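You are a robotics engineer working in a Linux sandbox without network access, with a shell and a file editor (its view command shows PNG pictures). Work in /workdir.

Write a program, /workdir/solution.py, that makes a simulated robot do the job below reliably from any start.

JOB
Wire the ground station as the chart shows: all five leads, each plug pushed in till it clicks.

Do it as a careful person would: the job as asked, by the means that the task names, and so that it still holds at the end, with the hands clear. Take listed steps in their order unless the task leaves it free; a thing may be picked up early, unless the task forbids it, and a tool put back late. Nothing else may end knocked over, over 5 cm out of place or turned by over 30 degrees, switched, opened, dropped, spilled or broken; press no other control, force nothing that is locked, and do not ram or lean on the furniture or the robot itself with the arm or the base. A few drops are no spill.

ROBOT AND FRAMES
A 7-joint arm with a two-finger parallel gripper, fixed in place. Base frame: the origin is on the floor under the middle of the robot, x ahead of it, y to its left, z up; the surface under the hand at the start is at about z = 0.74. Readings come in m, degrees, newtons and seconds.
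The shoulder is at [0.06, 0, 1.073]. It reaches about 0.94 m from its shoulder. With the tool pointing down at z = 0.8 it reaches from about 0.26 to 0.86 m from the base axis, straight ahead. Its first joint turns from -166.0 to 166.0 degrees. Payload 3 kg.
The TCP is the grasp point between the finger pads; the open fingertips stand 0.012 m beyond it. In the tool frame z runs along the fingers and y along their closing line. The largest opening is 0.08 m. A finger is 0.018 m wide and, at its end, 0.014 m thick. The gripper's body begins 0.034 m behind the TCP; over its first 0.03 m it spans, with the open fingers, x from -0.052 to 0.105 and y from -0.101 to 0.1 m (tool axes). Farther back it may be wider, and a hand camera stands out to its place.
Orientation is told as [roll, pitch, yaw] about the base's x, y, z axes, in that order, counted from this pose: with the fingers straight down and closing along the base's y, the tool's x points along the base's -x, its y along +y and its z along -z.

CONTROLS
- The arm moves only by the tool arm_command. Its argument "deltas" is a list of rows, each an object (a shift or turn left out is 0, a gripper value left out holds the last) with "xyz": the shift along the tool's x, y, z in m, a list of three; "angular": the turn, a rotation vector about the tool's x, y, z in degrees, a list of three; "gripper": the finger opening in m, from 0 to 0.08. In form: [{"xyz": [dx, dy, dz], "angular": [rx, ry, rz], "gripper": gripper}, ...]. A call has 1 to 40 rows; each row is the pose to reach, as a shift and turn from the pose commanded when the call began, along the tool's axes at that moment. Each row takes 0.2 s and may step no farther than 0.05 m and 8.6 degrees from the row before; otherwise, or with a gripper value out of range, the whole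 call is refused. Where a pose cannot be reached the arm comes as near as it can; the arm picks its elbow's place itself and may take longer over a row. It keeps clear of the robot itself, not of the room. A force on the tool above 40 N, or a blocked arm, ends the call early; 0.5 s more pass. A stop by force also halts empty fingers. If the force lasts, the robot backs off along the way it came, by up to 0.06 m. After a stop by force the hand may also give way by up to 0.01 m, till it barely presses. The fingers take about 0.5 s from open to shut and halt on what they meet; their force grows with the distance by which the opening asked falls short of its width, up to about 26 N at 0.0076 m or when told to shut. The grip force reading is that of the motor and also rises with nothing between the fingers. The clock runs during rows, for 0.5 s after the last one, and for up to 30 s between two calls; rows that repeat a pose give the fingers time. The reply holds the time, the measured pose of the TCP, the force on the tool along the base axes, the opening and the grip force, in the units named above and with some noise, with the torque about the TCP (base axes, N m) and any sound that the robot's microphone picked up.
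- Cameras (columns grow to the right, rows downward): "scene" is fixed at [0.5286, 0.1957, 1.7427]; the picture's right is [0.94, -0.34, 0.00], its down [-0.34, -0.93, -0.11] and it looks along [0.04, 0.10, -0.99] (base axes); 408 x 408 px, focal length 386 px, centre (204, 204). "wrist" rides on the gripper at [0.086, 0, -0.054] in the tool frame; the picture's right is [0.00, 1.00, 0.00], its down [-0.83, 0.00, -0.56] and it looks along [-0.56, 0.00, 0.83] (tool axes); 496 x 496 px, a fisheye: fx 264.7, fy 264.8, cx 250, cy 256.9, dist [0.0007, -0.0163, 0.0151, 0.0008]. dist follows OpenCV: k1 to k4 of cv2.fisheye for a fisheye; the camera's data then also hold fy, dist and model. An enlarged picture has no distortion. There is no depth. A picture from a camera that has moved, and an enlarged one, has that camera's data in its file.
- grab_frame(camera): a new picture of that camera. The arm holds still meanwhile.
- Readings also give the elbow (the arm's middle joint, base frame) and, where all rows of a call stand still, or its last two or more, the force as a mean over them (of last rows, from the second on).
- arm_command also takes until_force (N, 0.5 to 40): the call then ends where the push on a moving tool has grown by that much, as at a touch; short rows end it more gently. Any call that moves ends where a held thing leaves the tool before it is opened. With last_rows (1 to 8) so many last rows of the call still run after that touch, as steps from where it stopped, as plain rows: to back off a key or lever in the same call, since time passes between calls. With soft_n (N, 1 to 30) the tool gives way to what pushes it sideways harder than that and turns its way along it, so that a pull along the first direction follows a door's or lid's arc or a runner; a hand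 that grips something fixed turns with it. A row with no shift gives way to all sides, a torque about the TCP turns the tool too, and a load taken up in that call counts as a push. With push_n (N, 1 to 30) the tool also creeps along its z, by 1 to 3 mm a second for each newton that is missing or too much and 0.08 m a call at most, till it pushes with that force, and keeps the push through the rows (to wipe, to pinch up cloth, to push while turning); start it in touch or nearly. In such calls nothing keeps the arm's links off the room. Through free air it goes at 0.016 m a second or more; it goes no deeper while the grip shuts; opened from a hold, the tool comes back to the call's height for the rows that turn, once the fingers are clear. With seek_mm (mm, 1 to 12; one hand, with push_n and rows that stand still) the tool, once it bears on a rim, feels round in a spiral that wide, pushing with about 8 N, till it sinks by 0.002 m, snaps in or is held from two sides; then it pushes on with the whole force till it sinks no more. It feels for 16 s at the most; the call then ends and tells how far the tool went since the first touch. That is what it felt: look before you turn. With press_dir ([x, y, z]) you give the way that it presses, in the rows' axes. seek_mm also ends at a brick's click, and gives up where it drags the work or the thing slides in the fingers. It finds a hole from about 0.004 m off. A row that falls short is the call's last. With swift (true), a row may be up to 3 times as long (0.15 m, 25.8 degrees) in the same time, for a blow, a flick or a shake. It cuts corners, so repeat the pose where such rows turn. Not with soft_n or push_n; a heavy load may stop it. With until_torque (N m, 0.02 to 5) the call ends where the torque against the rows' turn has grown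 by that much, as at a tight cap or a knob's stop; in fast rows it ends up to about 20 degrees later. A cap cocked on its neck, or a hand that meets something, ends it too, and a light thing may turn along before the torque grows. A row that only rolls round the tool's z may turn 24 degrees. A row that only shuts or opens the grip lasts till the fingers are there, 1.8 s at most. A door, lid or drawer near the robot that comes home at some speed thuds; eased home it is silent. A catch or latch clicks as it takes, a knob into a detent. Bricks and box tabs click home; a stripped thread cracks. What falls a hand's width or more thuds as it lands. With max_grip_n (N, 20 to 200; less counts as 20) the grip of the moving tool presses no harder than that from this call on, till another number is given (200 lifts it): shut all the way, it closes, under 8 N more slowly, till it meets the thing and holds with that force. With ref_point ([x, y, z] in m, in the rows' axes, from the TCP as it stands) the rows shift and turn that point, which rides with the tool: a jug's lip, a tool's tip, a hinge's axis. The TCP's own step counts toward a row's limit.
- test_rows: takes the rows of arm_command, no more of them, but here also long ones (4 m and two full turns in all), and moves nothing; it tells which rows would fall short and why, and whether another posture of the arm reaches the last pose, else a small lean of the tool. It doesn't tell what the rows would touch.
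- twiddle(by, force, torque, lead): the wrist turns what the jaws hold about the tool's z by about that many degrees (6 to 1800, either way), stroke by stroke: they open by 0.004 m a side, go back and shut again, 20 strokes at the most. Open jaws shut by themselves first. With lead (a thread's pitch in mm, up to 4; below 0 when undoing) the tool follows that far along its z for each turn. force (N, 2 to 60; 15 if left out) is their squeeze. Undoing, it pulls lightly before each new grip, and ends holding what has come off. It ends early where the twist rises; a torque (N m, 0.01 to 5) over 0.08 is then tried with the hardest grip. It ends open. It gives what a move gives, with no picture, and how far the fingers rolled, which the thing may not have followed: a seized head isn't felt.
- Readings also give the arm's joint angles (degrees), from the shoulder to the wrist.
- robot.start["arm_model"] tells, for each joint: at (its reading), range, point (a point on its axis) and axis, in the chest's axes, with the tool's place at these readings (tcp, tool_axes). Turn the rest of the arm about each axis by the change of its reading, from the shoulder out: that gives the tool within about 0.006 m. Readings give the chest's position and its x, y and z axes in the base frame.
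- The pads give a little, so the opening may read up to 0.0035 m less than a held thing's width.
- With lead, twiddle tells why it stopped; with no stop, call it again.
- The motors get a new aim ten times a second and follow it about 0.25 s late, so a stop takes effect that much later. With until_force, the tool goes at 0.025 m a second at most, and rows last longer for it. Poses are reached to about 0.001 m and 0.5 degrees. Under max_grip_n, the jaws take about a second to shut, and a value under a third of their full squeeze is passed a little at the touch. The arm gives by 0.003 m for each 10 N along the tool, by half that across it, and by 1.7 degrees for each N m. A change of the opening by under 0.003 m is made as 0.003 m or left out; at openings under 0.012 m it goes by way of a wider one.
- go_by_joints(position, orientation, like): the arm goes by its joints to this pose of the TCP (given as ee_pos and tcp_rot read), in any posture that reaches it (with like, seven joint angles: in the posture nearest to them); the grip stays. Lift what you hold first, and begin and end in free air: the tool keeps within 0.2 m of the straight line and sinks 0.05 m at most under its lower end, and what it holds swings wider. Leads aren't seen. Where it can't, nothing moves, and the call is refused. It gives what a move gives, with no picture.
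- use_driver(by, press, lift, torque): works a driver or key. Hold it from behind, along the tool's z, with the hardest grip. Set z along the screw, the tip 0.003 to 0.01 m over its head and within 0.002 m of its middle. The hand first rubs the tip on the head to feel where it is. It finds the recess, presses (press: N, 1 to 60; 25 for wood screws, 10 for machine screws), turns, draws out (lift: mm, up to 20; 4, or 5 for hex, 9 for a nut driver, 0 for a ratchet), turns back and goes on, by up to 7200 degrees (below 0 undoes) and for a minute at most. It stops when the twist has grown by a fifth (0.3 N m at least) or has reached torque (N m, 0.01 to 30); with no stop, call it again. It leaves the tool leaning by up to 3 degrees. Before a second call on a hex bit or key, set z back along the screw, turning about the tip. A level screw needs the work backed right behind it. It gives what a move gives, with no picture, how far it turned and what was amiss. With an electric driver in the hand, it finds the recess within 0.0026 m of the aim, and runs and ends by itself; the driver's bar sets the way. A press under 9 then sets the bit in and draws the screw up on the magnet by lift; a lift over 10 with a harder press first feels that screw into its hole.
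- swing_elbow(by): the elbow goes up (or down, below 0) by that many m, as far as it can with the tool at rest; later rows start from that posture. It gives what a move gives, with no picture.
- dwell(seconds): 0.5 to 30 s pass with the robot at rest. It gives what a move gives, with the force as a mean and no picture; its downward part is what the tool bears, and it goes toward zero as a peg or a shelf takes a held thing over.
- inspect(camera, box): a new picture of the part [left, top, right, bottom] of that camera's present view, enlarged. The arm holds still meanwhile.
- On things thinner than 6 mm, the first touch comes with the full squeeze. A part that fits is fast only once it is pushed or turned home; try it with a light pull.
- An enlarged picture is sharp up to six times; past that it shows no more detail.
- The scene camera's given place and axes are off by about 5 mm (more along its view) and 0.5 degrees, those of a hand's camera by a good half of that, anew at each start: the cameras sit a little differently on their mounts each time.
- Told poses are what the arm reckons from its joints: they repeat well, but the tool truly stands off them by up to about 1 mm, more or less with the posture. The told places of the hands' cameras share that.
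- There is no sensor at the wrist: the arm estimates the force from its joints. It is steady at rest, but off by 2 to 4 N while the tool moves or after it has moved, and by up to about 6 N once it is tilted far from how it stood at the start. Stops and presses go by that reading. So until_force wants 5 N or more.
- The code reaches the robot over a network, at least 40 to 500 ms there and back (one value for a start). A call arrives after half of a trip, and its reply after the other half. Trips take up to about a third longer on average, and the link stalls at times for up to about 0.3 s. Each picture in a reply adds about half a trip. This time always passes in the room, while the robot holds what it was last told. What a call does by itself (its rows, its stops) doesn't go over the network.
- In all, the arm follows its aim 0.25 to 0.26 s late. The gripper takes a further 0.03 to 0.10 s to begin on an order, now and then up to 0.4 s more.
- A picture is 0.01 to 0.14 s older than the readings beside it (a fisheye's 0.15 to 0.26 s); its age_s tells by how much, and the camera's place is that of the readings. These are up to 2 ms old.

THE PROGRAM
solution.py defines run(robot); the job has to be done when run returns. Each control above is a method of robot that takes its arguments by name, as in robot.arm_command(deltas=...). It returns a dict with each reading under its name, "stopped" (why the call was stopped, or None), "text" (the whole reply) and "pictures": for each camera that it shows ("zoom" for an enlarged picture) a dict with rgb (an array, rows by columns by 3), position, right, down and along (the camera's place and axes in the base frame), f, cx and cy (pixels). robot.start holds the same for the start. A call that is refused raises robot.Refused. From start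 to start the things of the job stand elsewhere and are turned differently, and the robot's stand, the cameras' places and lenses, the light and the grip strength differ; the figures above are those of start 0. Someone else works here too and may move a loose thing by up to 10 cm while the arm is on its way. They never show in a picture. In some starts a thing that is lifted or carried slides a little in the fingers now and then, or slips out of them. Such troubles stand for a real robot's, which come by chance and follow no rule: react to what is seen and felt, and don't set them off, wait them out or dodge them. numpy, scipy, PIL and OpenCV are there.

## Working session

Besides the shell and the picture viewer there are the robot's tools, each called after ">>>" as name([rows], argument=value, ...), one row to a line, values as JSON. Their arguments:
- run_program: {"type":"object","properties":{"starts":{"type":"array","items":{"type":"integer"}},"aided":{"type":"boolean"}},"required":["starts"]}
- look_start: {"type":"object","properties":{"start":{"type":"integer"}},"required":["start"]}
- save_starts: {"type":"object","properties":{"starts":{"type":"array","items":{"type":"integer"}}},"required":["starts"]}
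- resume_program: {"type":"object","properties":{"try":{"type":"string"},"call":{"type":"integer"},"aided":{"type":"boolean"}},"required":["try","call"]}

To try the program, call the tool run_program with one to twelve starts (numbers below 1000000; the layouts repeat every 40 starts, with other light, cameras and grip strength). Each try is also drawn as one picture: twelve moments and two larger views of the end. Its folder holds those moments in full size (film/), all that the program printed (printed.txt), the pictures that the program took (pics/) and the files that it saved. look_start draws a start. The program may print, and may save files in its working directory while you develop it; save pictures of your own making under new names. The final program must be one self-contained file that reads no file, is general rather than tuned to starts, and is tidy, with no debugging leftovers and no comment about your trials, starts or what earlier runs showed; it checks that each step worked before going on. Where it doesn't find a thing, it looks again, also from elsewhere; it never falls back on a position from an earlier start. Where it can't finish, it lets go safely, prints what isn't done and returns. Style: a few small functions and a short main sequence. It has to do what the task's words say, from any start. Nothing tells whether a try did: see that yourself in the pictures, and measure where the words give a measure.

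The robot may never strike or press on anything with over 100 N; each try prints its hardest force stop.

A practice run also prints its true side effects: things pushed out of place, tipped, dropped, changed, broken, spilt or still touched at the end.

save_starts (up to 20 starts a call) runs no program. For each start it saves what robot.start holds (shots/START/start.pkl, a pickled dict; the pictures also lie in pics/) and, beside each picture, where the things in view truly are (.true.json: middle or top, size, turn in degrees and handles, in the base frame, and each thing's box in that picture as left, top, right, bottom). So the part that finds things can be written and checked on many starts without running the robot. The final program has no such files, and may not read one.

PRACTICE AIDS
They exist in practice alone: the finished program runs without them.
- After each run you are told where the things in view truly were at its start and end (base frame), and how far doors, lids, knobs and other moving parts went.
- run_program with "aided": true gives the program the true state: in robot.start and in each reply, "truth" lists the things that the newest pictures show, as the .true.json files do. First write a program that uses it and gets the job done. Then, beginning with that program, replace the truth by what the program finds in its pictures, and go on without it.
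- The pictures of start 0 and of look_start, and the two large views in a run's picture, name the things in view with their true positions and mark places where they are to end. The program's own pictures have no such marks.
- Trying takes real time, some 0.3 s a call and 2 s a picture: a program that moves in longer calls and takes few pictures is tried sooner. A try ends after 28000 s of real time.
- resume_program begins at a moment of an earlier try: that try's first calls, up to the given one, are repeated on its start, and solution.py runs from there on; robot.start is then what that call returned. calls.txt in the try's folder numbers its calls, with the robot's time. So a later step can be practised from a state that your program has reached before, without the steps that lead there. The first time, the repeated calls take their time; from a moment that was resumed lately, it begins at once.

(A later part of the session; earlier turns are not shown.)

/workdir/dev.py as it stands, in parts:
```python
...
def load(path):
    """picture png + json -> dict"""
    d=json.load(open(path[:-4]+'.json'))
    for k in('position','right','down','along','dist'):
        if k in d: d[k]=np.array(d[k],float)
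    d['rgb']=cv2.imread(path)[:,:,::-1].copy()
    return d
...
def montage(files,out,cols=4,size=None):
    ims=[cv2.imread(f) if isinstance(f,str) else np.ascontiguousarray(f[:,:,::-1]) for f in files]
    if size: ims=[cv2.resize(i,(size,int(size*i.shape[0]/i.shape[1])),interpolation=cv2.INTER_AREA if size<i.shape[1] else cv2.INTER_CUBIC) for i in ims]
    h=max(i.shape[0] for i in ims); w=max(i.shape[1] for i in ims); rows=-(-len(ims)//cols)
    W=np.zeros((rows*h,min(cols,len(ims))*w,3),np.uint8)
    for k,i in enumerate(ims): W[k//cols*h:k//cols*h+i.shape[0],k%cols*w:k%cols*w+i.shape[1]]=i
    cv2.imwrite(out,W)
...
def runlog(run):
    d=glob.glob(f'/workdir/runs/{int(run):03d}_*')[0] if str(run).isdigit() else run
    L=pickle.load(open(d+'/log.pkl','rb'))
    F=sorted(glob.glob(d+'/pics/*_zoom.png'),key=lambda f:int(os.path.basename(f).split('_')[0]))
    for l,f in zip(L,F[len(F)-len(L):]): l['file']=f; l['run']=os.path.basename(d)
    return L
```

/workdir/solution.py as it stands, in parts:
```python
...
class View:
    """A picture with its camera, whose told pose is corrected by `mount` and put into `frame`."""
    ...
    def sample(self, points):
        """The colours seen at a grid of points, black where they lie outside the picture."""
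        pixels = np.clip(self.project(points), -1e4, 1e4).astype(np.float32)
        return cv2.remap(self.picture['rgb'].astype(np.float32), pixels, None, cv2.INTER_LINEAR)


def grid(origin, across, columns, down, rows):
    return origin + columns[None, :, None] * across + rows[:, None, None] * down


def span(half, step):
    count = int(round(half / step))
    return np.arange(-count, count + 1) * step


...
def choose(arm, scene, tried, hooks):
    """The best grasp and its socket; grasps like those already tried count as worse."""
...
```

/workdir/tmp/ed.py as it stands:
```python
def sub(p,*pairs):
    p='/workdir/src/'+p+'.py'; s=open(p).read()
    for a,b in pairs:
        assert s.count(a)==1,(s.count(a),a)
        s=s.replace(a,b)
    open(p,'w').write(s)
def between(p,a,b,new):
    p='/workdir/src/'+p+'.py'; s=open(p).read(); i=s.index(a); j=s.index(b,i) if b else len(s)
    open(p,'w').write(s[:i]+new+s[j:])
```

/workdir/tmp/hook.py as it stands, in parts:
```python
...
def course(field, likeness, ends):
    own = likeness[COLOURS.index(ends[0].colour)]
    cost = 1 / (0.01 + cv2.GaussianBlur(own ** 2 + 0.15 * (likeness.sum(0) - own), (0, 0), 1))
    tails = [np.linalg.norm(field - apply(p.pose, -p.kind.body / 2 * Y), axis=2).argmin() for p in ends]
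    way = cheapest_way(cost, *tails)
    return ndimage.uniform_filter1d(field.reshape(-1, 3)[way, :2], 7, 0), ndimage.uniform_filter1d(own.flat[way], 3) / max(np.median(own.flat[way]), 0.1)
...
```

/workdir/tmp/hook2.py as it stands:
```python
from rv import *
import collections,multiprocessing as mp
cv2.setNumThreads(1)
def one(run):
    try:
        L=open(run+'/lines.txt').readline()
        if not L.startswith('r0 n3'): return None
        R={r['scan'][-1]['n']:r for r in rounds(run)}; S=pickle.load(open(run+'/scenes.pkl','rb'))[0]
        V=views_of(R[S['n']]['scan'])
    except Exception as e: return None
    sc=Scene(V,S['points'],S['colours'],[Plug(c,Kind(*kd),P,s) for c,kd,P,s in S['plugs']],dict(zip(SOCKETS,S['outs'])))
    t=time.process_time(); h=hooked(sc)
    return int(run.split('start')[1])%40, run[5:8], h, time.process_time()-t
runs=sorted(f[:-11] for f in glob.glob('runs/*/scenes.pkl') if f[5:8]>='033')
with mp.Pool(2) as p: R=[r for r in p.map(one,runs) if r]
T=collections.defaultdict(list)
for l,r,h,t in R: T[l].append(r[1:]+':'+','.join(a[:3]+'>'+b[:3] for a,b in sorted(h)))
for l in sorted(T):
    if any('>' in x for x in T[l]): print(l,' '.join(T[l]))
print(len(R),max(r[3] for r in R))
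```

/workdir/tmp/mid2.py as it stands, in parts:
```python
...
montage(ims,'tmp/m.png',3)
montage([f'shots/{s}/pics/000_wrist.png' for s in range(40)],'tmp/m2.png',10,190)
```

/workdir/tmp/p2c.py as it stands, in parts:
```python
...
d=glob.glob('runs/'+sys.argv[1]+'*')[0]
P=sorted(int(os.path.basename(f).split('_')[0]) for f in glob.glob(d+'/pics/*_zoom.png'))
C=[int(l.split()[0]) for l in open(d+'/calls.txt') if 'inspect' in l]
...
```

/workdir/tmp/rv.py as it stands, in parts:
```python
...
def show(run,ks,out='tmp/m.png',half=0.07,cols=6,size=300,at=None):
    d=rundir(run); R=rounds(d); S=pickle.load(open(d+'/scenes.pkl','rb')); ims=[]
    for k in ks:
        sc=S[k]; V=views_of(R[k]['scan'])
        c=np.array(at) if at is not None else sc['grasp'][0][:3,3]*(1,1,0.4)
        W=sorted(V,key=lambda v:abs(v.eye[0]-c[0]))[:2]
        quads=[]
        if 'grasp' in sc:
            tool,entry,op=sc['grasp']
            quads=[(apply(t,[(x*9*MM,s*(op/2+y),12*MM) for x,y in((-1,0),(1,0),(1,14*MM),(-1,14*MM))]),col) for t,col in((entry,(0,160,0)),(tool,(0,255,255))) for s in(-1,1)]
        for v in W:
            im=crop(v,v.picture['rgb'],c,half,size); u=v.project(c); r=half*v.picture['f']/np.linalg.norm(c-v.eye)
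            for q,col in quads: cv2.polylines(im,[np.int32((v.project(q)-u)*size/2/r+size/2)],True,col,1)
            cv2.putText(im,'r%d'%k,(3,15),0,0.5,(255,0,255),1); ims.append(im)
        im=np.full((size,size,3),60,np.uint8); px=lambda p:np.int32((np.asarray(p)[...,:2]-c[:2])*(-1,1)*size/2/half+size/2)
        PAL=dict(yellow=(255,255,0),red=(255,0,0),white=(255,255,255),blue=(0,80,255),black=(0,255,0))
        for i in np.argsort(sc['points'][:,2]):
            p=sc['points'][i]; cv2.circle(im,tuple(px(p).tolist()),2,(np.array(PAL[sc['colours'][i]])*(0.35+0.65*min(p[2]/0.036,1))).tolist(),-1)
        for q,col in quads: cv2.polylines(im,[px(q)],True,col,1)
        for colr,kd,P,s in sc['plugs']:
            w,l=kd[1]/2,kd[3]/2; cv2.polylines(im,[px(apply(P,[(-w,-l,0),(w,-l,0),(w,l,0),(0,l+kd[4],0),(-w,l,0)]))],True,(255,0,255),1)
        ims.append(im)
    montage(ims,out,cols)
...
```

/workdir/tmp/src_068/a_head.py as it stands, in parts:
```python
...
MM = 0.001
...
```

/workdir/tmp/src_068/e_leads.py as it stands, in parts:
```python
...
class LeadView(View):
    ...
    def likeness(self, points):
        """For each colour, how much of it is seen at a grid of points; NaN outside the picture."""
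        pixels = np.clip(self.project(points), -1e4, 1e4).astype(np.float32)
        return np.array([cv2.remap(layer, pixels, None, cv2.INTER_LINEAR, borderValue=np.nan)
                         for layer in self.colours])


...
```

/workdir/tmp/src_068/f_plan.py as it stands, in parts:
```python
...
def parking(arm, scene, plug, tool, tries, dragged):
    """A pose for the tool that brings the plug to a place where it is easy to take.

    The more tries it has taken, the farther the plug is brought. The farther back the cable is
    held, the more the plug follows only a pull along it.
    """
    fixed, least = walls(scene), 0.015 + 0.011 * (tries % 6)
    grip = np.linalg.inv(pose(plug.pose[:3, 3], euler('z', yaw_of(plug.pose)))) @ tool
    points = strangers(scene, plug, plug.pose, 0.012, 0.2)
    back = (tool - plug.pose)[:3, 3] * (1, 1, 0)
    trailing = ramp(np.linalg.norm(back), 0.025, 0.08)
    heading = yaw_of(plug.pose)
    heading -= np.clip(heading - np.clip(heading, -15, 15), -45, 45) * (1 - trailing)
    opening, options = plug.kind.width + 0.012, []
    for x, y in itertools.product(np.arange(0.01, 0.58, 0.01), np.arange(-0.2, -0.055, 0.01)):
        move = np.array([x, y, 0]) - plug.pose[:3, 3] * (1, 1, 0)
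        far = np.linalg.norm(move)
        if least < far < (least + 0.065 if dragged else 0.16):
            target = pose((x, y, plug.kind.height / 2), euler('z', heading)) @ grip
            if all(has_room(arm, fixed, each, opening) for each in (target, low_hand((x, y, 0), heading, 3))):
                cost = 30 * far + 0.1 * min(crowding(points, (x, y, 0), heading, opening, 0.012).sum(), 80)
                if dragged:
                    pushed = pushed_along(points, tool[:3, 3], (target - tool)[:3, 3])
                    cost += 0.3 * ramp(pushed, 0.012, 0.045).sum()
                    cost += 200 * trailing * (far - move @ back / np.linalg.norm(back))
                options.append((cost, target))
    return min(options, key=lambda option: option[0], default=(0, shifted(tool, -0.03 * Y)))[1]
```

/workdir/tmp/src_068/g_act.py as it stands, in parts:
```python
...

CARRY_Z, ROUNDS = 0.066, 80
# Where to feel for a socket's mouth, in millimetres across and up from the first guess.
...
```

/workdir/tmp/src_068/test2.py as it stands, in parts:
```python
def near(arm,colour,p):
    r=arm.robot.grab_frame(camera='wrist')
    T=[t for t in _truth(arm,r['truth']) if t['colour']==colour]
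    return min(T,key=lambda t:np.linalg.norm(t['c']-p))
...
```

View /workdir/tmp/m.png

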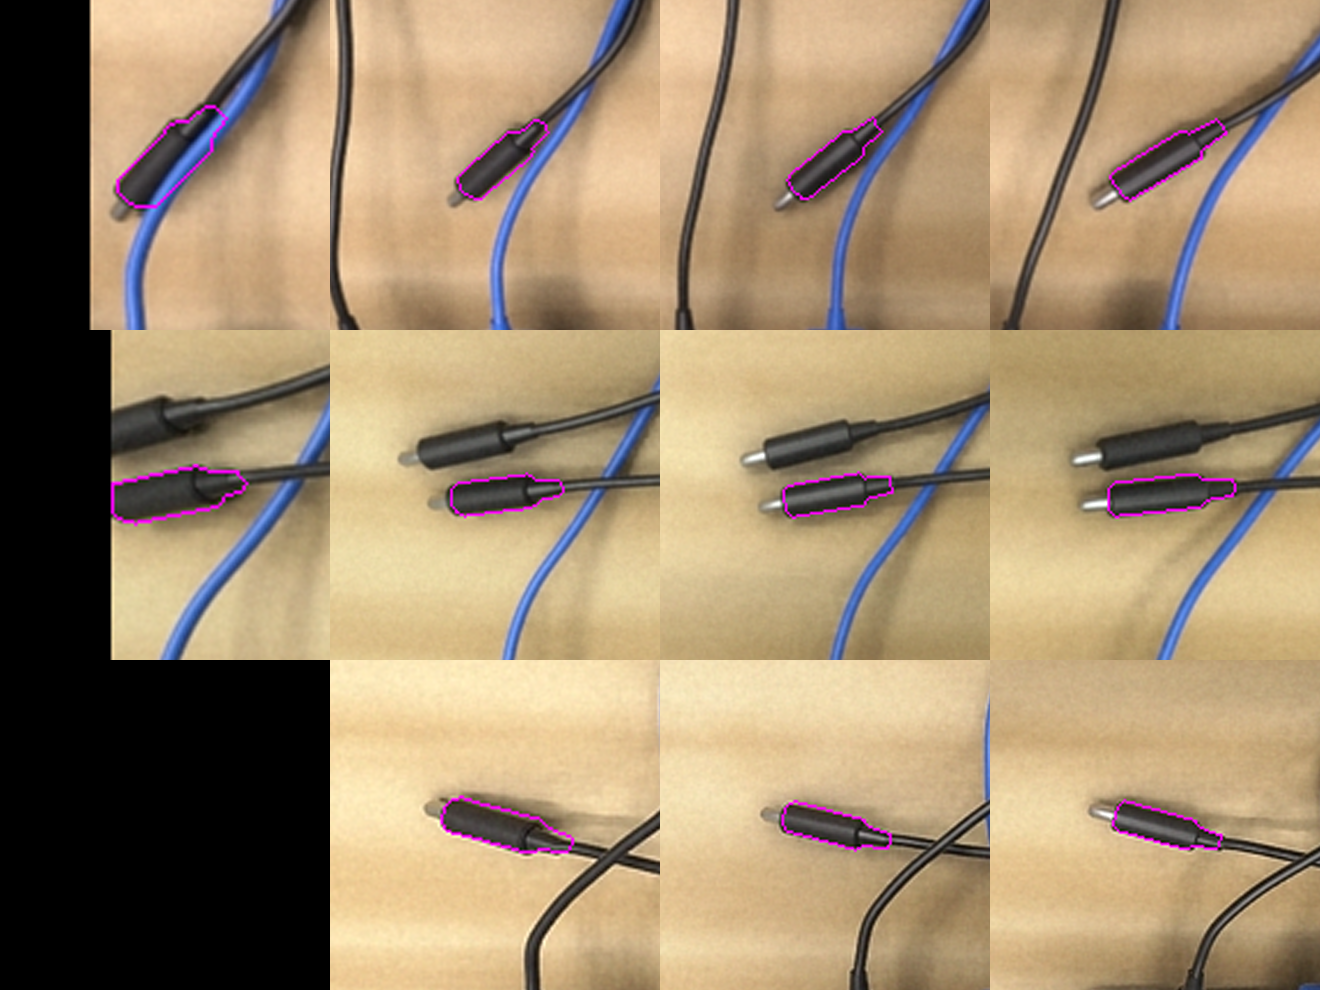

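```bash
cd /workdir/tmp && cat > e70.py <<'E'
from ed import *
sub('f_plan',("cost += 200 * trailing * (far - move @ back / np.linalg.norm(back))","cost += 200 * trailing * (far - move @ back / max(np.linalg.norm(back), MM))"))
sub('e_leads',("own ** 2 + 0.15 * (likeness.sum(0) - own)","own ** 2 + 0.06 * (likeness.sum(0) - own)"))
E
python3 e70.py && cd .. && timeout 170 ./py tmp/hook2.py
```

```text
9 36:blu>bla 43:blu>bla 66:blu>bla 66:blu>bla 67:blu>bla 67:blu>bla 68:blu>bla
13 36:red>yel 41:red>yel 42:red>yel 60:red>yel 68:red>yel 68:red>yel
21 36:red>yel 44:red>yel 64:red>yel 68:red>yel 68:red>yel
27 33:blu>bla 36:blu>bla 41:blu>bla 42:blu>bla 60:blu>bla 66:blu>bla 67:blu>bla 67:blu>bla 67:blu>bla 68:blu>bla 68:blu>bla
28 33:bla>blu 44:bla>blu 60:bla>blu 64:bla>blu 66:bla>blu 66:bla>blu 67:bla>blu 67:bla>blu 67:bla>blu 68:bla>blu 68:bla>blu
30 64:bla>blu,whi>red 66:bla>blu,whi>red 66:bla>blu,whi>red 67:bla>blu,whi>red 67:bla>blu,whi>red 67:bla>blu,whi>red 68:bla>blu,whi>red 68:bla>blu,whi>red
127 1.284911031
```

```bash
cd /workdir && sed -i 's/^CARRY_Z, ROUNDS = 0.066, 80/CARRY_Z, ROUNDS = 0.066, 50/' src/g_act.py; ./final.sh; diff tmp/final_068.py solution.py; cp solution.py tmp/final_070.py
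```

```text
1320 solution.py
752c752
<     cost = 1 / (0.01 + cv2.GaussianBlur(own ** 2 + 0.15 * (likeness.sum(0) - own), (0, 0), 1))
---
>     cost = 1 / (0.01 + cv2.GaussianBlur(own ** 2 + 0.06 * (likeness.sum(0) - own), (0, 0), 1))
959c959
<                     cost += 200 * trailing * (far - move @ back / np.linalg.norm(back))
---
>                     cost += 200 * trailing * (far - move @ back / max(np.linalg.norm(back), MM))
966c966
< CARRY_Z, ROUNDS = 0.066, 80
---
> CARRY_Z, ROUNDS = 0.066, 50
```

>>> run_program(starts=[1084,1091,1098,1105,1112,1119,1126,1133,1140,1147,1154,1161])

```text
start 1084: the program ran to its end; ended at 1029 s after 639 calls; force stops 0; side effects: none; picture: runs/070_start1084/film.png
truly, at the start (base frame, m): yellow lead middle [0.253, 0.537, 0.742]; yellow lead plug middle [0.312, 0.618, 0.745], turned -48.0 degrees; yellow lead plug middle [0.339, 0.585, 0.745], turned -48.0 degrees; red lead middle [0.273, 0.504, 0.744]; red lead plug middle [0.385, 0.543, 0.745], turned -76.0 degrees; red lead plug middle [0.388, 0.507, 0.745], turned -78.0 degrees; white lead middle [0.335, 0.376, 0.742]; white lead plug middle [0.399, 0.455, 0.744], turned -52.0 degrees; white lead plug middle [0.428, 0.416, 0.744], turned -52.0 degrees; blue lead middle [0.443, 0.315, 0.742]; blue lead plug middle [0.526, 0.398, 0.745], turned -57.0 degrees; blue lead plug middle [0.552, 0.358, 0.745], turned -57.0 degrees; black lead middle [0.457, 0.204, 0.742]; black lead plug middle [0.533, 0.265, 0.745], turned -65.0 degrees; black lead plug middle [0.553, 0.222, 0.745], turned -65.0 degrees
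truly, at the end (base frame, m): yellow lead middle [0.308, 0.557, 0.759]; yellow lead plug middle [0.344, 0.652, 0.776], turned -45.0 degrees; yellow lead plug middle [0.414, 0.582, 0.776], turned -46.0 degrees; red lead middle [0.371, 0.475, 0.758]; red lead plug middle [0.374, 0.617, 0.776], turned -45.0 degrees; red lead plug middle [0.515, 0.477, 0.776], turned -45.0 degrees; white lead middle [0.429, 0.435, 0.758]; white lead plug middle [0.446, 0.548, 0.776], turned -45.0 degrees; white lead plug middle [0.548, 0.445, 0.776], turned -46.0 degrees; blue lead middle [0.478, 0.369, 0.759]; blue lead plug middle [0.477, 0.514, 0.776], turned -45.0 degrees; blue lead plug middle [0.623, 0.368, 0.776], turned -45.0 degrees; black lead middle [0.556, 0.307, 0.758]; black lead plug middle [0.58, 0.412, 0.776], turned -46.0 degrees; black lead plug middle [0.66, 0.332, 0.775], turned -45.0 degrees; wiring chart middle [0.71, 0.697, 0.888], turned -55.0 degrees
10 of 10 plugs have clicked home.

start 1091: the program ran to its end; ended at 635 s after 435 calls; force stops 0; side effects: none; picture: runs/070_start1091/film.png
truly, at the start (base frame, m): yellow lead middle [0.244, 0.485, 0.742]; yellow lead plug middle [0.32, 0.55, 0.745], turned -63.0 degrees; yellow lead plug middle [0.342, 0.507, 0.745], turned -63.0 degrees; red lead middle [0.357, 0.35, 0.742]; red lead plug middle [0.398, 0.461, 0.745], turned -33.0 degrees; red lead plug middle [0.439, 0.435, 0.745], turned -33.0 degrees; white lead middle [0.453, 0.34, 0.742]; white lead plug middle [0.497, 0.427, 0.744], turned -31.0 degrees; white lead plug middle [0.537, 0.401, 0.744], turned -31.0 degrees; blue lead middle [0.424, 0.254, 0.742]; blue lead plug middle [0.511, 0.332, 0.745], turned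 -60.0 degrees; blue lead plug middle [0.535, 0.291, 0.745], turned -60.0 degrees; black lead middle [0.527, 0.135, 0.742]; black lead plug middle [0.553, 0.23, 0.745], turned -29.0 degrees; black lead plug middle [0.595, 0.206, 0.745], turned -29.0 degrees
truly, at the end (base frame, m): yellow lead middle [0.348, 0.516, 0.759]; yellow lead plug middle [0.379, 0.617, 0.776], turned -45.0 degrees; yellow lead plug middle [0.45, 0.546, 0.776], turned -45.0 degrees; red lead middle [0.406, 0.439, 0.757]; red lead plug middle [0.41, 0.582, 0.775], turned -45.0 degrees; red lead plug middle [0.55, 0.441, 0.775], turned -45.0 degrees; white lead middle [0.463, 0.401, 0.761]; white lead plug middle [0.481, 0.512, 0.776], turned -45.0 degrees; white lead plug middle [0.583, 0.409, 0.776], turned -45.0 degrees; blue lead middle [0.513, 0.335, 0.758]; blue lead plug middle [0.513, 0.479, 0.776], turned -45.0 degrees; blue lead plug middle [0.658, 0.333, 0.776], turned -45.0 degrees; black lead middle [0.592, 0.271, 0.761]; black lead plug middle [0.615, 0.376, 0.775], turned -45.0 degrees; black lead plug middle [0.695, 0.296, 0.775], turned -45.0 degrees; wiring chart middle [0.744, 0.613, 0.888], turned -42.0 degrees
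10 of 10 plugs have clicked home.

start 1098: the program ran to its end; ended at 880 s after 461 calls; force stops 0; side effects: none; picture: runs/070_start1098/film.png
truly, at the start (base frame, m): yellow lead middle [0.319, 0.518, 0.742]; yellow lead plug middle [0.366, 0.605, 0.745], turned -42.0 degrees; yellow lead plug middle [0.402, 0.573, 0.745], turned -42.0 degrees; red lead middle [0.371, 0.414, 0.742]; red lead plug middle [0.428, 0.517, 0.745], turned -41.0 degrees; red lead plug middle [0.465, 0.485, 0.745], turned -41.0 degrees; white lead middle [0.463, 0.359, 0.742]; white lead plug middle [0.488, 0.457, 0.744], turned -28.0 degrees; white lead plug middle [0.53, 0.434, 0.744], turned -28.0 degrees; blue lead middle [0.56, 0.263, 0.744]; blue lead plug middle [0.589, 0.376, 0.745], turned -26.0 degrees; blue lead plug middle [0.632, 0.355, 0.745], turned -27.0 degrees; black lead middle [0.58, 0.207, 0.742]; black lead plug middle [0.643, 0.281, 0.745], turned -53.0 degrees; black lead plug middle [0.671, 0.243, 0.745], turned -54.0 degrees
truly, at the end (base frame, m): yellow lead middle [0.383, 0.552, 0.759]; yellow lead plug middle [0.415, 0.652, 0.776], turned -45.0 degrees; yellow lead plug middle [0.485, 0.582, 0.776], turned -45.0 degrees; red lead middle [0.442, 0.474, 0.759]; red lead plug middle [0.445, 0.617, 0.776], turned -45.0 degrees; red lead plug middle [0.586, 0.477, 0.776], turned -45.0 degrees; white lead middle [0.504, 0.431, 0.759]; white lead plug middle [0.517, 0.548, 0.776], turned -45.0 degrees; white lead plug middle [0.619, 0.445, 0.776], turned -45.0 degrees; blue lead middle [0.549, 0.37, 0.758]; blue lead plug middle [0.548, 0.514, 0.776], turned -45.0 degrees; blue lead plug middle [0.694, 0.368, 0.776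], turned -45.0 degrees; black lead middle [0.626, 0.307, 0.762]; black lead plug middle [0.651, 0.412, 0.776], turned -45.0 degrees; black lead plug middle [0.731, 0.332, 0.776], turned -45.0 degrees; wiring chart middle [0.795, 0.586, 0.888], turned -51.0 degrees
10 of 10 plugs have clicked home.

start 1105: the program ran to its end; ended at 760 s after 448 calls; force stops 0; side effects: none; picture: runs/070_start1105/film.png
truly, at the start (base frame, m): yellow lead middle [0.321, 0.559, 0.742]; yellow lead plug middle [0.377, 0.641, 0.745], turned -48.0 degrees; yellow lead plug middle [0.409, 0.606, 0.745], turned -48.0 degrees; red lead middle [0.397, 0.488, 0.742]; red lead plug middle [0.493, 0.556, 0.745], turned -67.0 degrees; red lead plug middle [0.512, 0.512, 0.745], turned -67.0 degrees; white lead middle [0.534, 0.394, 0.742]; white lead plug middle [0.554, 0.494, 0.744], turned -25.0 degrees; white lead plug middle [0.597, 0.473, 0.744], turned -25.0 degrees; blue lead middle [0.621, 0.31, 0.742]; blue lead plug middle [0.657, 0.422, 0.745], turned -29.0 degrees; blue lead plug middle [0.699, 0.398, 0.745], turned -29.0 degrees; black lead middle [0.669, 0.258, 0.742]; black lead plug middle [0.716, 0.344, 0.745], turned -43.0 degrees; black lead plug middle [0.752, 0.311, 0.745], turned -43.0 degrees
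truly, at the end (base frame, m): yellow lead middle [0.418, 0.587, 0.759]; yellow lead plug middle [0.45, 0.688, 0.776], turned -45.0 degrees; yellow lead plug middle [0.521, 0.617, 0.776], turned -45.0 degrees; red lead middle [0.476, 0.511, 0.758]; red lead plug middle [0.48, 0.653, 0.776], turned -45.0 degrees; red lead plug middle [0.621, 0.512, 0.775], turned -45.0 degrees; white lead middle [0.538, 0.467, 0.761]; white lead plug middle [0.552, 0.583, 0.776], turned -44.0 degrees; white lead plug middle [0.654, 0.48, 0.776], turned -46.0 degrees; blue lead middle [0.584, 0.405, 0.757]; blue lead plug middle [0.583, 0.549, 0.776], turned -45.0 degrees; blue lead plug middle [0.729, 0.404, 0.776], turned -45.0 degrees; black lead middle [0.661, 0.343, 0.761]; black lead plug middle [0.685, 0.446, 0.775], turned -45.0 degrees; black lead plug middle [0.766, 0.367, 0.776], turned -45.0 degrees; lithium cell middle [0.99, 0.12, 0.779], turned 135.0 degrees
10 of 10 plugs have clicked home.

start 1112: the program ran to its end; ended at 852 s after 549 calls; force stops 1, the hardest at 40 N; side effects: none; picture: runs/070_start1112/film.png
truly, at the start (base frame, m): yellow lead middle [0.344, 0.359, 0.742]; yellow lead plug middle [0.366, 0.456, 0.745], turned -27.0 degrees; yellow lead plug middle [0.409, 0.434, 0.745], turned -27.0 degrees; red lead middle [0.39, 0.278, 0.742]; red lead plug middle [0.443, 0.383, 0.745], turned -39.0 degrees; red lead plug middle [0.481, 0.353, 0.745], turned -39.0 degrees; white lead middle [0.487, 0.238, 0.742]; white lead plug middle [0.531, 0.33, 0.744], turned -39.0 degrees; white lead plug middle [0.568, 0.299, 0.744], turned -39.0 degrees; blue lead middle [0.554, 0.151, 0.742]; blue lead plug middle [0.593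, 0.26, 0.745], turned -31.0 degrees; blue lead plug middle [0.636, 0.237, 0.745], turned -33.0 degrees; black lead middle [0.605, 0.107, 0.742]; black lead plug middle [0.65, 0.195, 0.745], turned -42.0 degrees; black lead plug middle [0.685, 0.162, 0.745], turned -41.0 degrees
truly, at the end (base frame, m): yellow lead middle [0.383, 0.411, 0.759]; yellow lead plug middle [0.415, 0.511, 0.776], turned -45.0 degrees; yellow lead plug middle [0.485, 0.44, 0.776], turned -45.0 degrees; red lead middle [0.441, 0.333, 0.758]; red lead plug middle [0.445, 0.476, 0.775], turned -45.0 degrees; red lead plug middle [0.586, 0.335, 0.775], turned -45.0 degrees; white lead middle [0.505, 0.288, 0.759]; white lead plug middle [0.517, 0.406, 0.776], turned -45.0 degrees; white lead plug middle [0.619, 0.303, 0.776], turned -45.0 degrees; blue lead middle [0.549, 0.228, 0.756]; blue lead plug middle [0.548, 0.373, 0.776], turned -45.0 degrees; blue lead plug middle [0.693, 0.227, 0.775], turned -45.0 degrees; black lead middle [0.628, 0.165, 0.76]; black lead plug middle [0.651, 0.27, 0.776], turned -45.0 degrees; black lead plug middle [0.731, 0.19, 0.776], turned -44.0 degrees; lithium cell middle [0.955, -0.057, 0.779], turned 135.0 degrees
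10 of 10 plugs have clicked home.

start 1119: the program ran to its end; ended at 907 s after 525 calls; force stops 0; side effects: none; picture: runs/070_start1119/film.png
truly, at the start (base frame, m): yellow lead middle [0.372, 0.417, 0.747]; yellow lead plug middle [0.339, 0.521, 0.745], turned -8.0 degrees; yellow lead plug middle [0.474, 0.483, 0.747], turned -48.0 degrees; red lead middle [0.336, 0.433, 0.744]; red lead plug middle [0.448, 0.456, 0.745], turned -90.0 degrees; red lead plug middle [0.454, 0.423, 0.745], turned -83.0 degrees; white lead middle [0.487, 0.278, 0.742]; white lead plug middle [0.501, 0.378, 0.744], turned -19.0 degrees; white lead plug middle [0.545, 0.363, 0.744], turned -26.0 degrees; blue lead middle [0.531, 0.221, 0.743]; blue lead plug middle [0.614, 0.308, 0.745], turned -57.0 degrees; blue lead plug middle [0.635, 0.264, 0.745], turned -50.0 degrees; black lead middle [0.47, 0.175, 0.745]; black lead plug middle [0.495, 0.267, 0.746], turned -31.0 degrees; black lead plug middle [0.541, 0.246, 0.745], turned -33.0 degrees
truly, at the end (base frame, m): yellow lead middle [0.381, 0.483, 0.761]; yellow lead plug middle [0.415, 0.581, 0.776], turned -45.0 degrees; yellow lead plug middle [0.485, 0.511, 0.776], turned -46.0 degrees; red lead middle [0.442, 0.403, 0.759]; red lead plug middle [0.445, 0.547, 0.776], turned -46.0 degrees; red lead plug middle [0.586, 0.406, 0.776], turned -46.0 degrees; white lead middle [0.503, 0.361, 0.759]; white lead plug middle [0.517, 0.477, 0.776], turned -45.0 degrees; white lead plug middle [0.619, 0.374, 0.776], turned -45.0 degrees; blue lead middle [0.549, 0.299, 0.757]; blue lead plug middle [0.548, 0.443, 0.776], turned -45.0 degrees; blue lead plug middle [0.694, 0.298, 0.776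], turned -45.0 degrees; black lead middle [0.627, 0.236, 0.762]; black lead plug middle [0.651, 0.341, 0.775], turned -45.0 degrees; black lead plug middle [0.731, 0.261, 0.776], turned -45.0 degrees; wiring chart middle [0.787, 0.614, 0.888], turned -40.0 degrees
10 of 10 plugs have clicked home.

start 1126: the program ran to its end; ended at 657 s after 442 calls; force stops 0; side effects: none; picture: runs/070_start1126/film.png
truly, at the start (base frame, m): yellow lead middle [0.163, 0.563, 0.742]; yellow lead plug middle [0.237, 0.63, 0.745], turned -61.0 degrees; yellow lead plug middle [0.26, 0.588, 0.745], turned -61.0 degrees; red lead middle [0.262, 0.504, 0.742]; red lead plug middle [0.332, 0.598, 0.745], turned -49.0 degrees; red lead plug middle [0.364, 0.562, 0.745], turned -49.0 degrees; white lead middle [0.359, 0.397, 0.742]; white lead plug middle [0.405, 0.488, 0.744], turned -40.0 degrees; white lead plug middle [0.442, 0.456, 0.744], turned -40.0 degrees; blue lead middle [0.395, 0.313, 0.742]; blue lead plug middle [0.483, 0.391, 0.745], turned -60.0 degrees; blue lead plug middle [0.506, 0.349, 0.745], turned -60.0 degrees; black lead middle [0.398, 0.207, 0.742]; black lead plug middle [0.451, 0.289, 0.745], turned -47.0 degrees; black lead plug middle [0.484, 0.254, 0.745], turned -47.0 degrees
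truly, at the end (base frame, m): yellow lead middle [0.277, 0.587, 0.759]; yellow lead plug middle [0.309, 0.688, 0.776], turned -45.0 degrees; yellow lead plug middle [0.379, 0.617, 0.776], turned -45.0 degrees; red lead middle [0.337, 0.51, 0.759]; red lead plug middle [0.339, 0.653, 0.776], turned -45.0 degrees; red lead plug middle [0.48, 0.512, 0.776], turned -45.0 degrees; white lead middle [0.398, 0.465, 0.759]; white lead plug middle [0.411, 0.583, 0.776], turned -44.0 degrees; white lead plug middle [0.513, 0.48, 0.776], turned -45.0 degrees; blue lead middle [0.442, 0.406, 0.758]; blue lead plug middle [0.442, 0.55, 0.776], turned -45.0 degrees; blue lead plug middle [0.588, 0.404, 0.776], turned -45.0 degrees; black lead middle [0.52, 0.342, 0.762]; black lead plug middle [0.545, 0.447, 0.776], turned -45.0 degrees; black lead plug middle [0.624, 0.367, 0.776], turned -45.0 degrees; wiring chart middle [0.638, 0.729, 0.888], turned -59.0 degrees
10 of 10 plugs have clicked home.

start 1133: the program ran to its end; ended at 745 s after 472 calls; force stops 0; side effects: none; picture: runs/070_start1133/film.png
truly, at the start (base frame, m): yellow lead middle [0.346, 0.408, 0.744]; yellow lead plug middle [0.362, 0.505, 0.745], turned -24.0 degrees; yellow lead plug middle [0.406, 0.488, 0.745], turned -24.0 degrees; red lead middle [0.342, 0.369, 0.743]; red lead plug middle [0.437, 0.437, 0.746], turned -65.0 degrees; red lead plug middle [0.457, 0.393, 0.745], turned -65.0 degrees; white lead middle [0.457, 0.271, 0.742]; white lead plug middle [0.497, 0.364, 0.744], turned -36.0 degrees; white lead plug middle [0.535, 0.335, 0.744], turned -36.0 degrees; blue lead middle [0.544, 0.214, 0.742]; blue lead plug middle [0.586, 0.324, 0.745],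 turned -33.0 degrees; blue lead plug middle [0.627, 0.298, 0.745], turned -33.0 degrees; black lead middle [0.623, 0.145, 0.742]; black lead plug middle [0.656, 0.237, 0.745], turned -34.0 degrees; black lead plug middle [0.696, 0.211, 0.745], turned -34.0 degrees
truly, at the end (base frame, m): yellow lead middle [0.383, 0.48, 0.762]; yellow lead plug middle [0.415, 0.582, 0.776], turned -45.0 degrees; yellow lead plug middle [0.485, 0.511, 0.776], turned -45.0 degrees; red lead middle [0.44, 0.406, 0.757]; red lead plug middle [0.445, 0.547, 0.775], turned -45.0 degrees; red lead plug middle [0.586, 0.406, 0.776], turned -45.0 degrees; white lead middle [0.504, 0.36, 0.76]; white lead plug middle [0.517, 0.477, 0.776], turned -43.0 degrees; white lead plug middle [0.619, 0.374, 0.776], turned -45.0 degrees; blue lead middle [0.555, 0.295, 0.756]; blue lead plug middle [0.548, 0.443, 0.775], turned -45.0 degrees; blue lead plug middle [0.694, 0.298, 0.776], turned -45.0 degrees; black lead middle [0.623, 0.243, 0.761]; black lead plug middle [0.651, 0.341, 0.776], turned -45.0 degrees; black lead plug middle [0.73, 0.261, 0.775], turned -45.0 degrees; lithium cell middle [0.955, 0.014, 0.779], turned 135.0 degrees
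10 of 10 plugs have clicked home.

start 1140: the program ran to its end; ended at 677 s after 419 calls; force stops 0; side effects: none; picture: runs/070_start1140/film.png
truly, at the start (base frame, m): yellow lead middle [0.288, 0.505, 0.742]; yellow lead plug middle [0.33, 0.596, 0.745], turned -39.0 degrees; yellow lead plug middle [0.367, 0.566, 0.745], turned -39.0 degrees; red lead middle [0.319, 0.436, 0.742]; red lead plug middle [0.394, 0.527, 0.745], turned -52.0 degrees; red lead plug middle [0.424, 0.489, 0.745], turned -52.0 degrees; white lead middle [0.397, 0.372, 0.742]; white lead plug middle [0.446, 0.461, 0.744], turned -42.0 degrees; white lead plug middle [0.481, 0.429, 0.744], turned -42.0 degrees; blue lead middle [0.443, 0.259, 0.742]; blue lead plug middle [0.507, 0.358, 0.745], turned -45.0 degrees; blue lead plug middle [0.541, 0.324, 0.745], turned -45.0 degrees; black lead middle [0.566, 0.206, 0.742]; black lead plug middle [0.586, 0.302, 0.745], turned -25.0 degrees; black lead plug middle [0.629, 0.281, 0.745], turned -25.0 degrees
truly, at the end (base frame, m): yellow lead middle [0.312, 0.552, 0.759]; yellow lead plug middle [0.344, 0.652, 0.776], turned -45.0 degrees; yellow lead plug middle [0.414, 0.582, 0.776], turned -45.0 degrees; red lead middle [0.371, 0.474, 0.757]; red lead plug middle [0.374, 0.617, 0.776], turned -45.0 degrees; red lead plug middle [0.515, 0.477, 0.776], turned -45.0 degrees; white lead middle [0.433, 0.43, 0.761]; white lead plug middle [0.446, 0.547, 0.776], turned -43.0 degrees; white lead plug middle [0.548, 0.445, 0.776], turned -45.0 degrees; blue lead middle [0.478, 0.37, 0.758]; blue lead plug middle [0.477, 0.514, 0.776], turned -45.0 degrees; blue lead plug middle [0.623, 0.368, 0.776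], turned -45.0 degrees; black lead middle [0.556, 0.306, 0.762]; black lead plug middle [0.58, 0.412, 0.776], turned -45.0 degrees; black lead plug middle [0.66, 0.332, 0.776], turned -45.0 degrees; lithium cell middle [0.884, 0.085, 0.779], turned 135.0 degrees
10 of 10 plugs have clicked home.

start 1147: the program ran to its end; ended at 835 s after 484 calls; force stops 0; side effects: none; picture: runs/070_start1147/film.png
truly, at the start (base frame, m): yellow lead middle [0.395, 0.391, 0.742]; yellow lead plug middle [0.414, 0.489, 0.745], turned -25.0 degrees; yellow lead plug middle [0.457, 0.469, 0.745], turned -25.0 degrees; red lead middle [0.418, 0.419, 0.746]; red lead plug middle [0.525, 0.465, 0.745], turned -79.0 degrees; red lead plug middle [0.533, 0.418, 0.745], turned -80.0 degrees; white lead middle [0.543, 0.308, 0.742]; white lead plug middle [0.601, 0.393, 0.744], turned -47.0 degrees; white lead plug middle [0.633, 0.357, 0.744], turned -47.0 degrees; blue lead middle [0.618, 0.224, 0.743]; blue lead plug middle [0.664, 0.332, 0.745], turned -35.0 degrees; blue lead plug middle [0.703, 0.304, 0.746], turned -37.0 degrees; black lead middle [0.664, 0.203, 0.744]; black lead plug middle [0.741, 0.264, 0.745], turned -65.0 degrees; black lead plug middle [0.761, 0.221, 0.745], turned -65.0 degrees
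truly, at the end (base frame, m): yellow lead middle [0.454, 0.481, 0.759]; yellow lead plug middle [0.485, 0.582, 0.776], turned -45.0 degrees; yellow lead plug middle [0.556, 0.511, 0.775], turned -45.0 degrees; red lead middle [0.511, 0.404, 0.761]; red lead plug middle [0.516, 0.547, 0.776], turned -45.0 degrees; red lead plug middle [0.656, 0.406, 0.776], turned -45.0 degrees; white lead middle [0.571, 0.365, 0.758]; white lead plug middle [0.588, 0.477, 0.776], turned -45.0 degrees; white lead plug middle [0.689, 0.374, 0.775], turned -45.0 degrees; blue lead middle [0.621, 0.298, 0.757]; blue lead plug middle [0.619, 0.443, 0.776], turned -45.0 degrees; blue lead plug middle [0.764, 0.297, 0.775], turned -45.0 degrees; black lead middle [0.698, 0.236, 0.761]; black lead plug middle [0.721, 0.341, 0.776], turned -45.0 degrees; black lead plug middle [0.801, 0.261, 0.776], turned -45.0 degrees; lithium cell middle [1.025, 0.014, 0.779], turned 135.0 degrees
10 of 10 plugs have clicked home.

start 1154: the program ran to its end; ended at 965 s after 636 calls; force stops 1, the hardest at 40 N; side effects: none; picture: runs/070_start1154/film.png
truly, at the start (base frame, m): yellow lead middle [0.266, 0.518, 0.742]; yellow lead plug middle [0.323, 0.6, 0.745], turned -49.0 degrees; yellow lead plug middle [0.355, 0.564, 0.745], turned -49.0 degrees; red lead middle [0.333, 0.414, 0.744]; red lead plug middle [0.373, 0.526, 0.745], turned -27.0 degrees; red lead plug middle [0.405, 0.502, 0.745], turned -30.0 degrees; white lead middle [0.361, 0.372, 0.742]; white lead plug middle [0.44, 0.447, 0.744], turned -55.0 degrees; white lead plug middle [0.45, 0.397, 0.744], turned -53.0 degrees; blue lead middle [0.488, 0.285, 0.742]; blue lead plug middle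 [0.557, 0.377, 0.745], turned -42.0 degrees; blue lead plug middle [0.592, 0.344, 0.745], turned -42.0 degrees; black lead middle [0.481, 0.192, 0.742]; black lead plug middle [0.528, 0.278, 0.745], turned -42.0 degrees; black lead plug middle [0.563, 0.245, 0.745], turned -42.0 degrees
truly, at the end (base frame, m): yellow lead middle [0.312, 0.552, 0.759]; yellow lead plug middle [0.344, 0.652, 0.776], turned -45.0 degrees; yellow lead plug middle [0.415, 0.582, 0.776], turned -45.0 degrees; red lead middle [0.379, 0.48, 0.767]; red lead plug middle [0.374, 0.617, 0.775], turned 138.0 degrees; red lead plug middle [0.515, 0.477, 0.775], turned 135.0 degrees; white lead middle [0.432, 0.432, 0.759]; white lead plug middle [0.446, 0.548, 0.776], turned -45.0 degrees; white lead plug middle [0.548, 0.445, 0.776], turned -45.0 degrees; blue lead middle [0.475, 0.373, 0.758]; blue lead plug middle [0.477, 0.514, 0.776], turned -45.0 degrees; blue lead plug middle [0.623, 0.369, 0.776], turned -45.0 degrees; black lead middle [0.556, 0.306, 0.761]; black lead plug middle [0.58, 0.412, 0.775], turned -45.0 degrees; black lead plug middle [0.66, 0.332, 0.775], turned -45.0 degrees; lithium cell middle [0.884, 0.085, 0.779], turned 135.0 degrees
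10 of 10 plugs have clicked home.

start 1161: the program ran to its end; ended at 717 s after 456 calls; force stops 0; side effects: none; picture: runs/070_start1161/film.png
truly, at the start (base frame, m): yellow lead middle [0.204, 0.518, 0.742]; yellow lead plug middle [0.234, 0.613, 0.745], turned -31.0 degrees; yellow lead plug middle [0.275, 0.588, 0.745], turned -31.0 degrees; red lead middle [0.255, 0.478, 0.744]; red lead plug middle [0.3, 0.579, 0.746], turned 164.0 degrees; red lead plug middle [0.337, 0.558, 0.745], turned 127.0 degrees; white lead middle [0.332, 0.441, 0.742]; white lead plug middle [0.423, 0.489, 0.744], turned -74.0 degrees; white lead plug middle [0.433, 0.443, 0.744], turned -77.0 degrees; blue lead middle [0.484, 0.3, 0.742]; blue lead plug middle [0.508, 0.414, 0.745], turned -24.0 degrees; blue lead plug middle [0.552, 0.395, 0.745], turned -24.0 degrees; black lead middle [0.518, 0.191, 0.742]; black lead plug middle [0.519, 0.289, 0.745], turned -15.0 degrees; black lead plug middle [0.566, 0.277, 0.745], turned -15.0 degrees
truly, at the end (base frame, m): yellow lead middle [0.277, 0.587, 0.759]; yellow lead plug middle [0.309, 0.688, 0.776], turned -45.0 degrees; yellow lead plug middle [0.379, 0.617, 0.775], turned -45.0 degrees; red lead middle [0.338, 0.51, 0.76]; red lead plug middle [0.48, 0.512, 0.776], turned 135.0 degrees; red lead plug middle [0.339, 0.653, 0.775], turned 135.0 degrees; white lead middle [0.396, 0.467, 0.759]; white lead plug middle [0.411, 0.583, 0.776], turned -45.0 degrees; white lead plug middle [0.513, 0.48, 0.776], turned -45.0 degrees; blue lead middle [0.442, 0.405, 0.759]; blue lead plug middle [0.442, 0.549, 0.776], turned -45.0 degrees; blue lead plug middle [0.587, 0.404, 0.776],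 turned -46.0 degrees; black lead middle [0.521, 0.343, 0.759]; black lead plug middle [0.545, 0.447, 0.776], turned -45.0 degrees; black lead plug middle [0.624, 0.367, 0.776], turned -45.0 degrees; wiring chart middle [0.655, 0.684, 0.888], turned -38.0 degrees
10 of 10 plugs have clicked home.
```

```bash
cd /workdir && cmp solution.py tmp/final_070.py && cat > tmp/t_last.py <<'E'
from rv import *
def scans(d):
    n=int(d.split('start')[1])%40
    ref=[r for r in sorted(glob.glob('runs/*/sight.pkl')) if int(r.split('start')[1].split('/')[0])%40==n and os.path.exists(r[:-9]+'scenes.pkl')][-1][:-10]
    fr=runlog(ref)[-1]['frame']
    F=sorted(glob.glob(d+'/pics/*_zoom.png'),key=lambda f:int(f.split('/')[-1].split('_')[0]))
    W=[View(load(f),fr) for f in F]; W=[w for w in W[11:] if w.eye[2]>0.18]
    return [sorted(W[i:i+6],key=lambda v:v.eye[0]) for i in range(0,len(W)-5,6)]
def ov(V,label,size=(520,230)):
    P=grid(np.array([0.235,-0.085,0.03]),-X,span(0.28,0.56/size[0]),Y,span(0.28*size[1]/size[0],0.56/size[0]))
    W=[V[0],V[2],V[4]]; near=np.argmin([abs(P[...,0]-v.eye[0]) for v in W],0)
    im=np.choose(near[...,None],[v.sample(P) for v in W]).astype(np.uint8); cv2.putText(im,label,(3,15),0,0.5,(255,0,255),1); return im
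import os
D=sorted(glob.glob('runs/070_*')); S={d:scans(d) for d in D}
print({d[-4:]:len(s) for d,s in S.items()})
montage([ov(S[d][-1],d[-4:]) for d in D],'tmp/m.png',3)
montage([ov(V,'%s r%d'%(d[-4:],k),(320,140)) for d in D if d[-4:] in('1084','1154','1112') for k,V in enumerate(S[d]) if k],'tmp/m2.png',5)
E
./py tmp/t_last.py
```

```text
{'1084': 16, '1091': 13, '1098': 14, '1105': 14, '1112': 18, '1119': 14, '1126': 14, '1133': 14, '1140': 12, '1147': 14, '1154': 15, '1161': 13}
```

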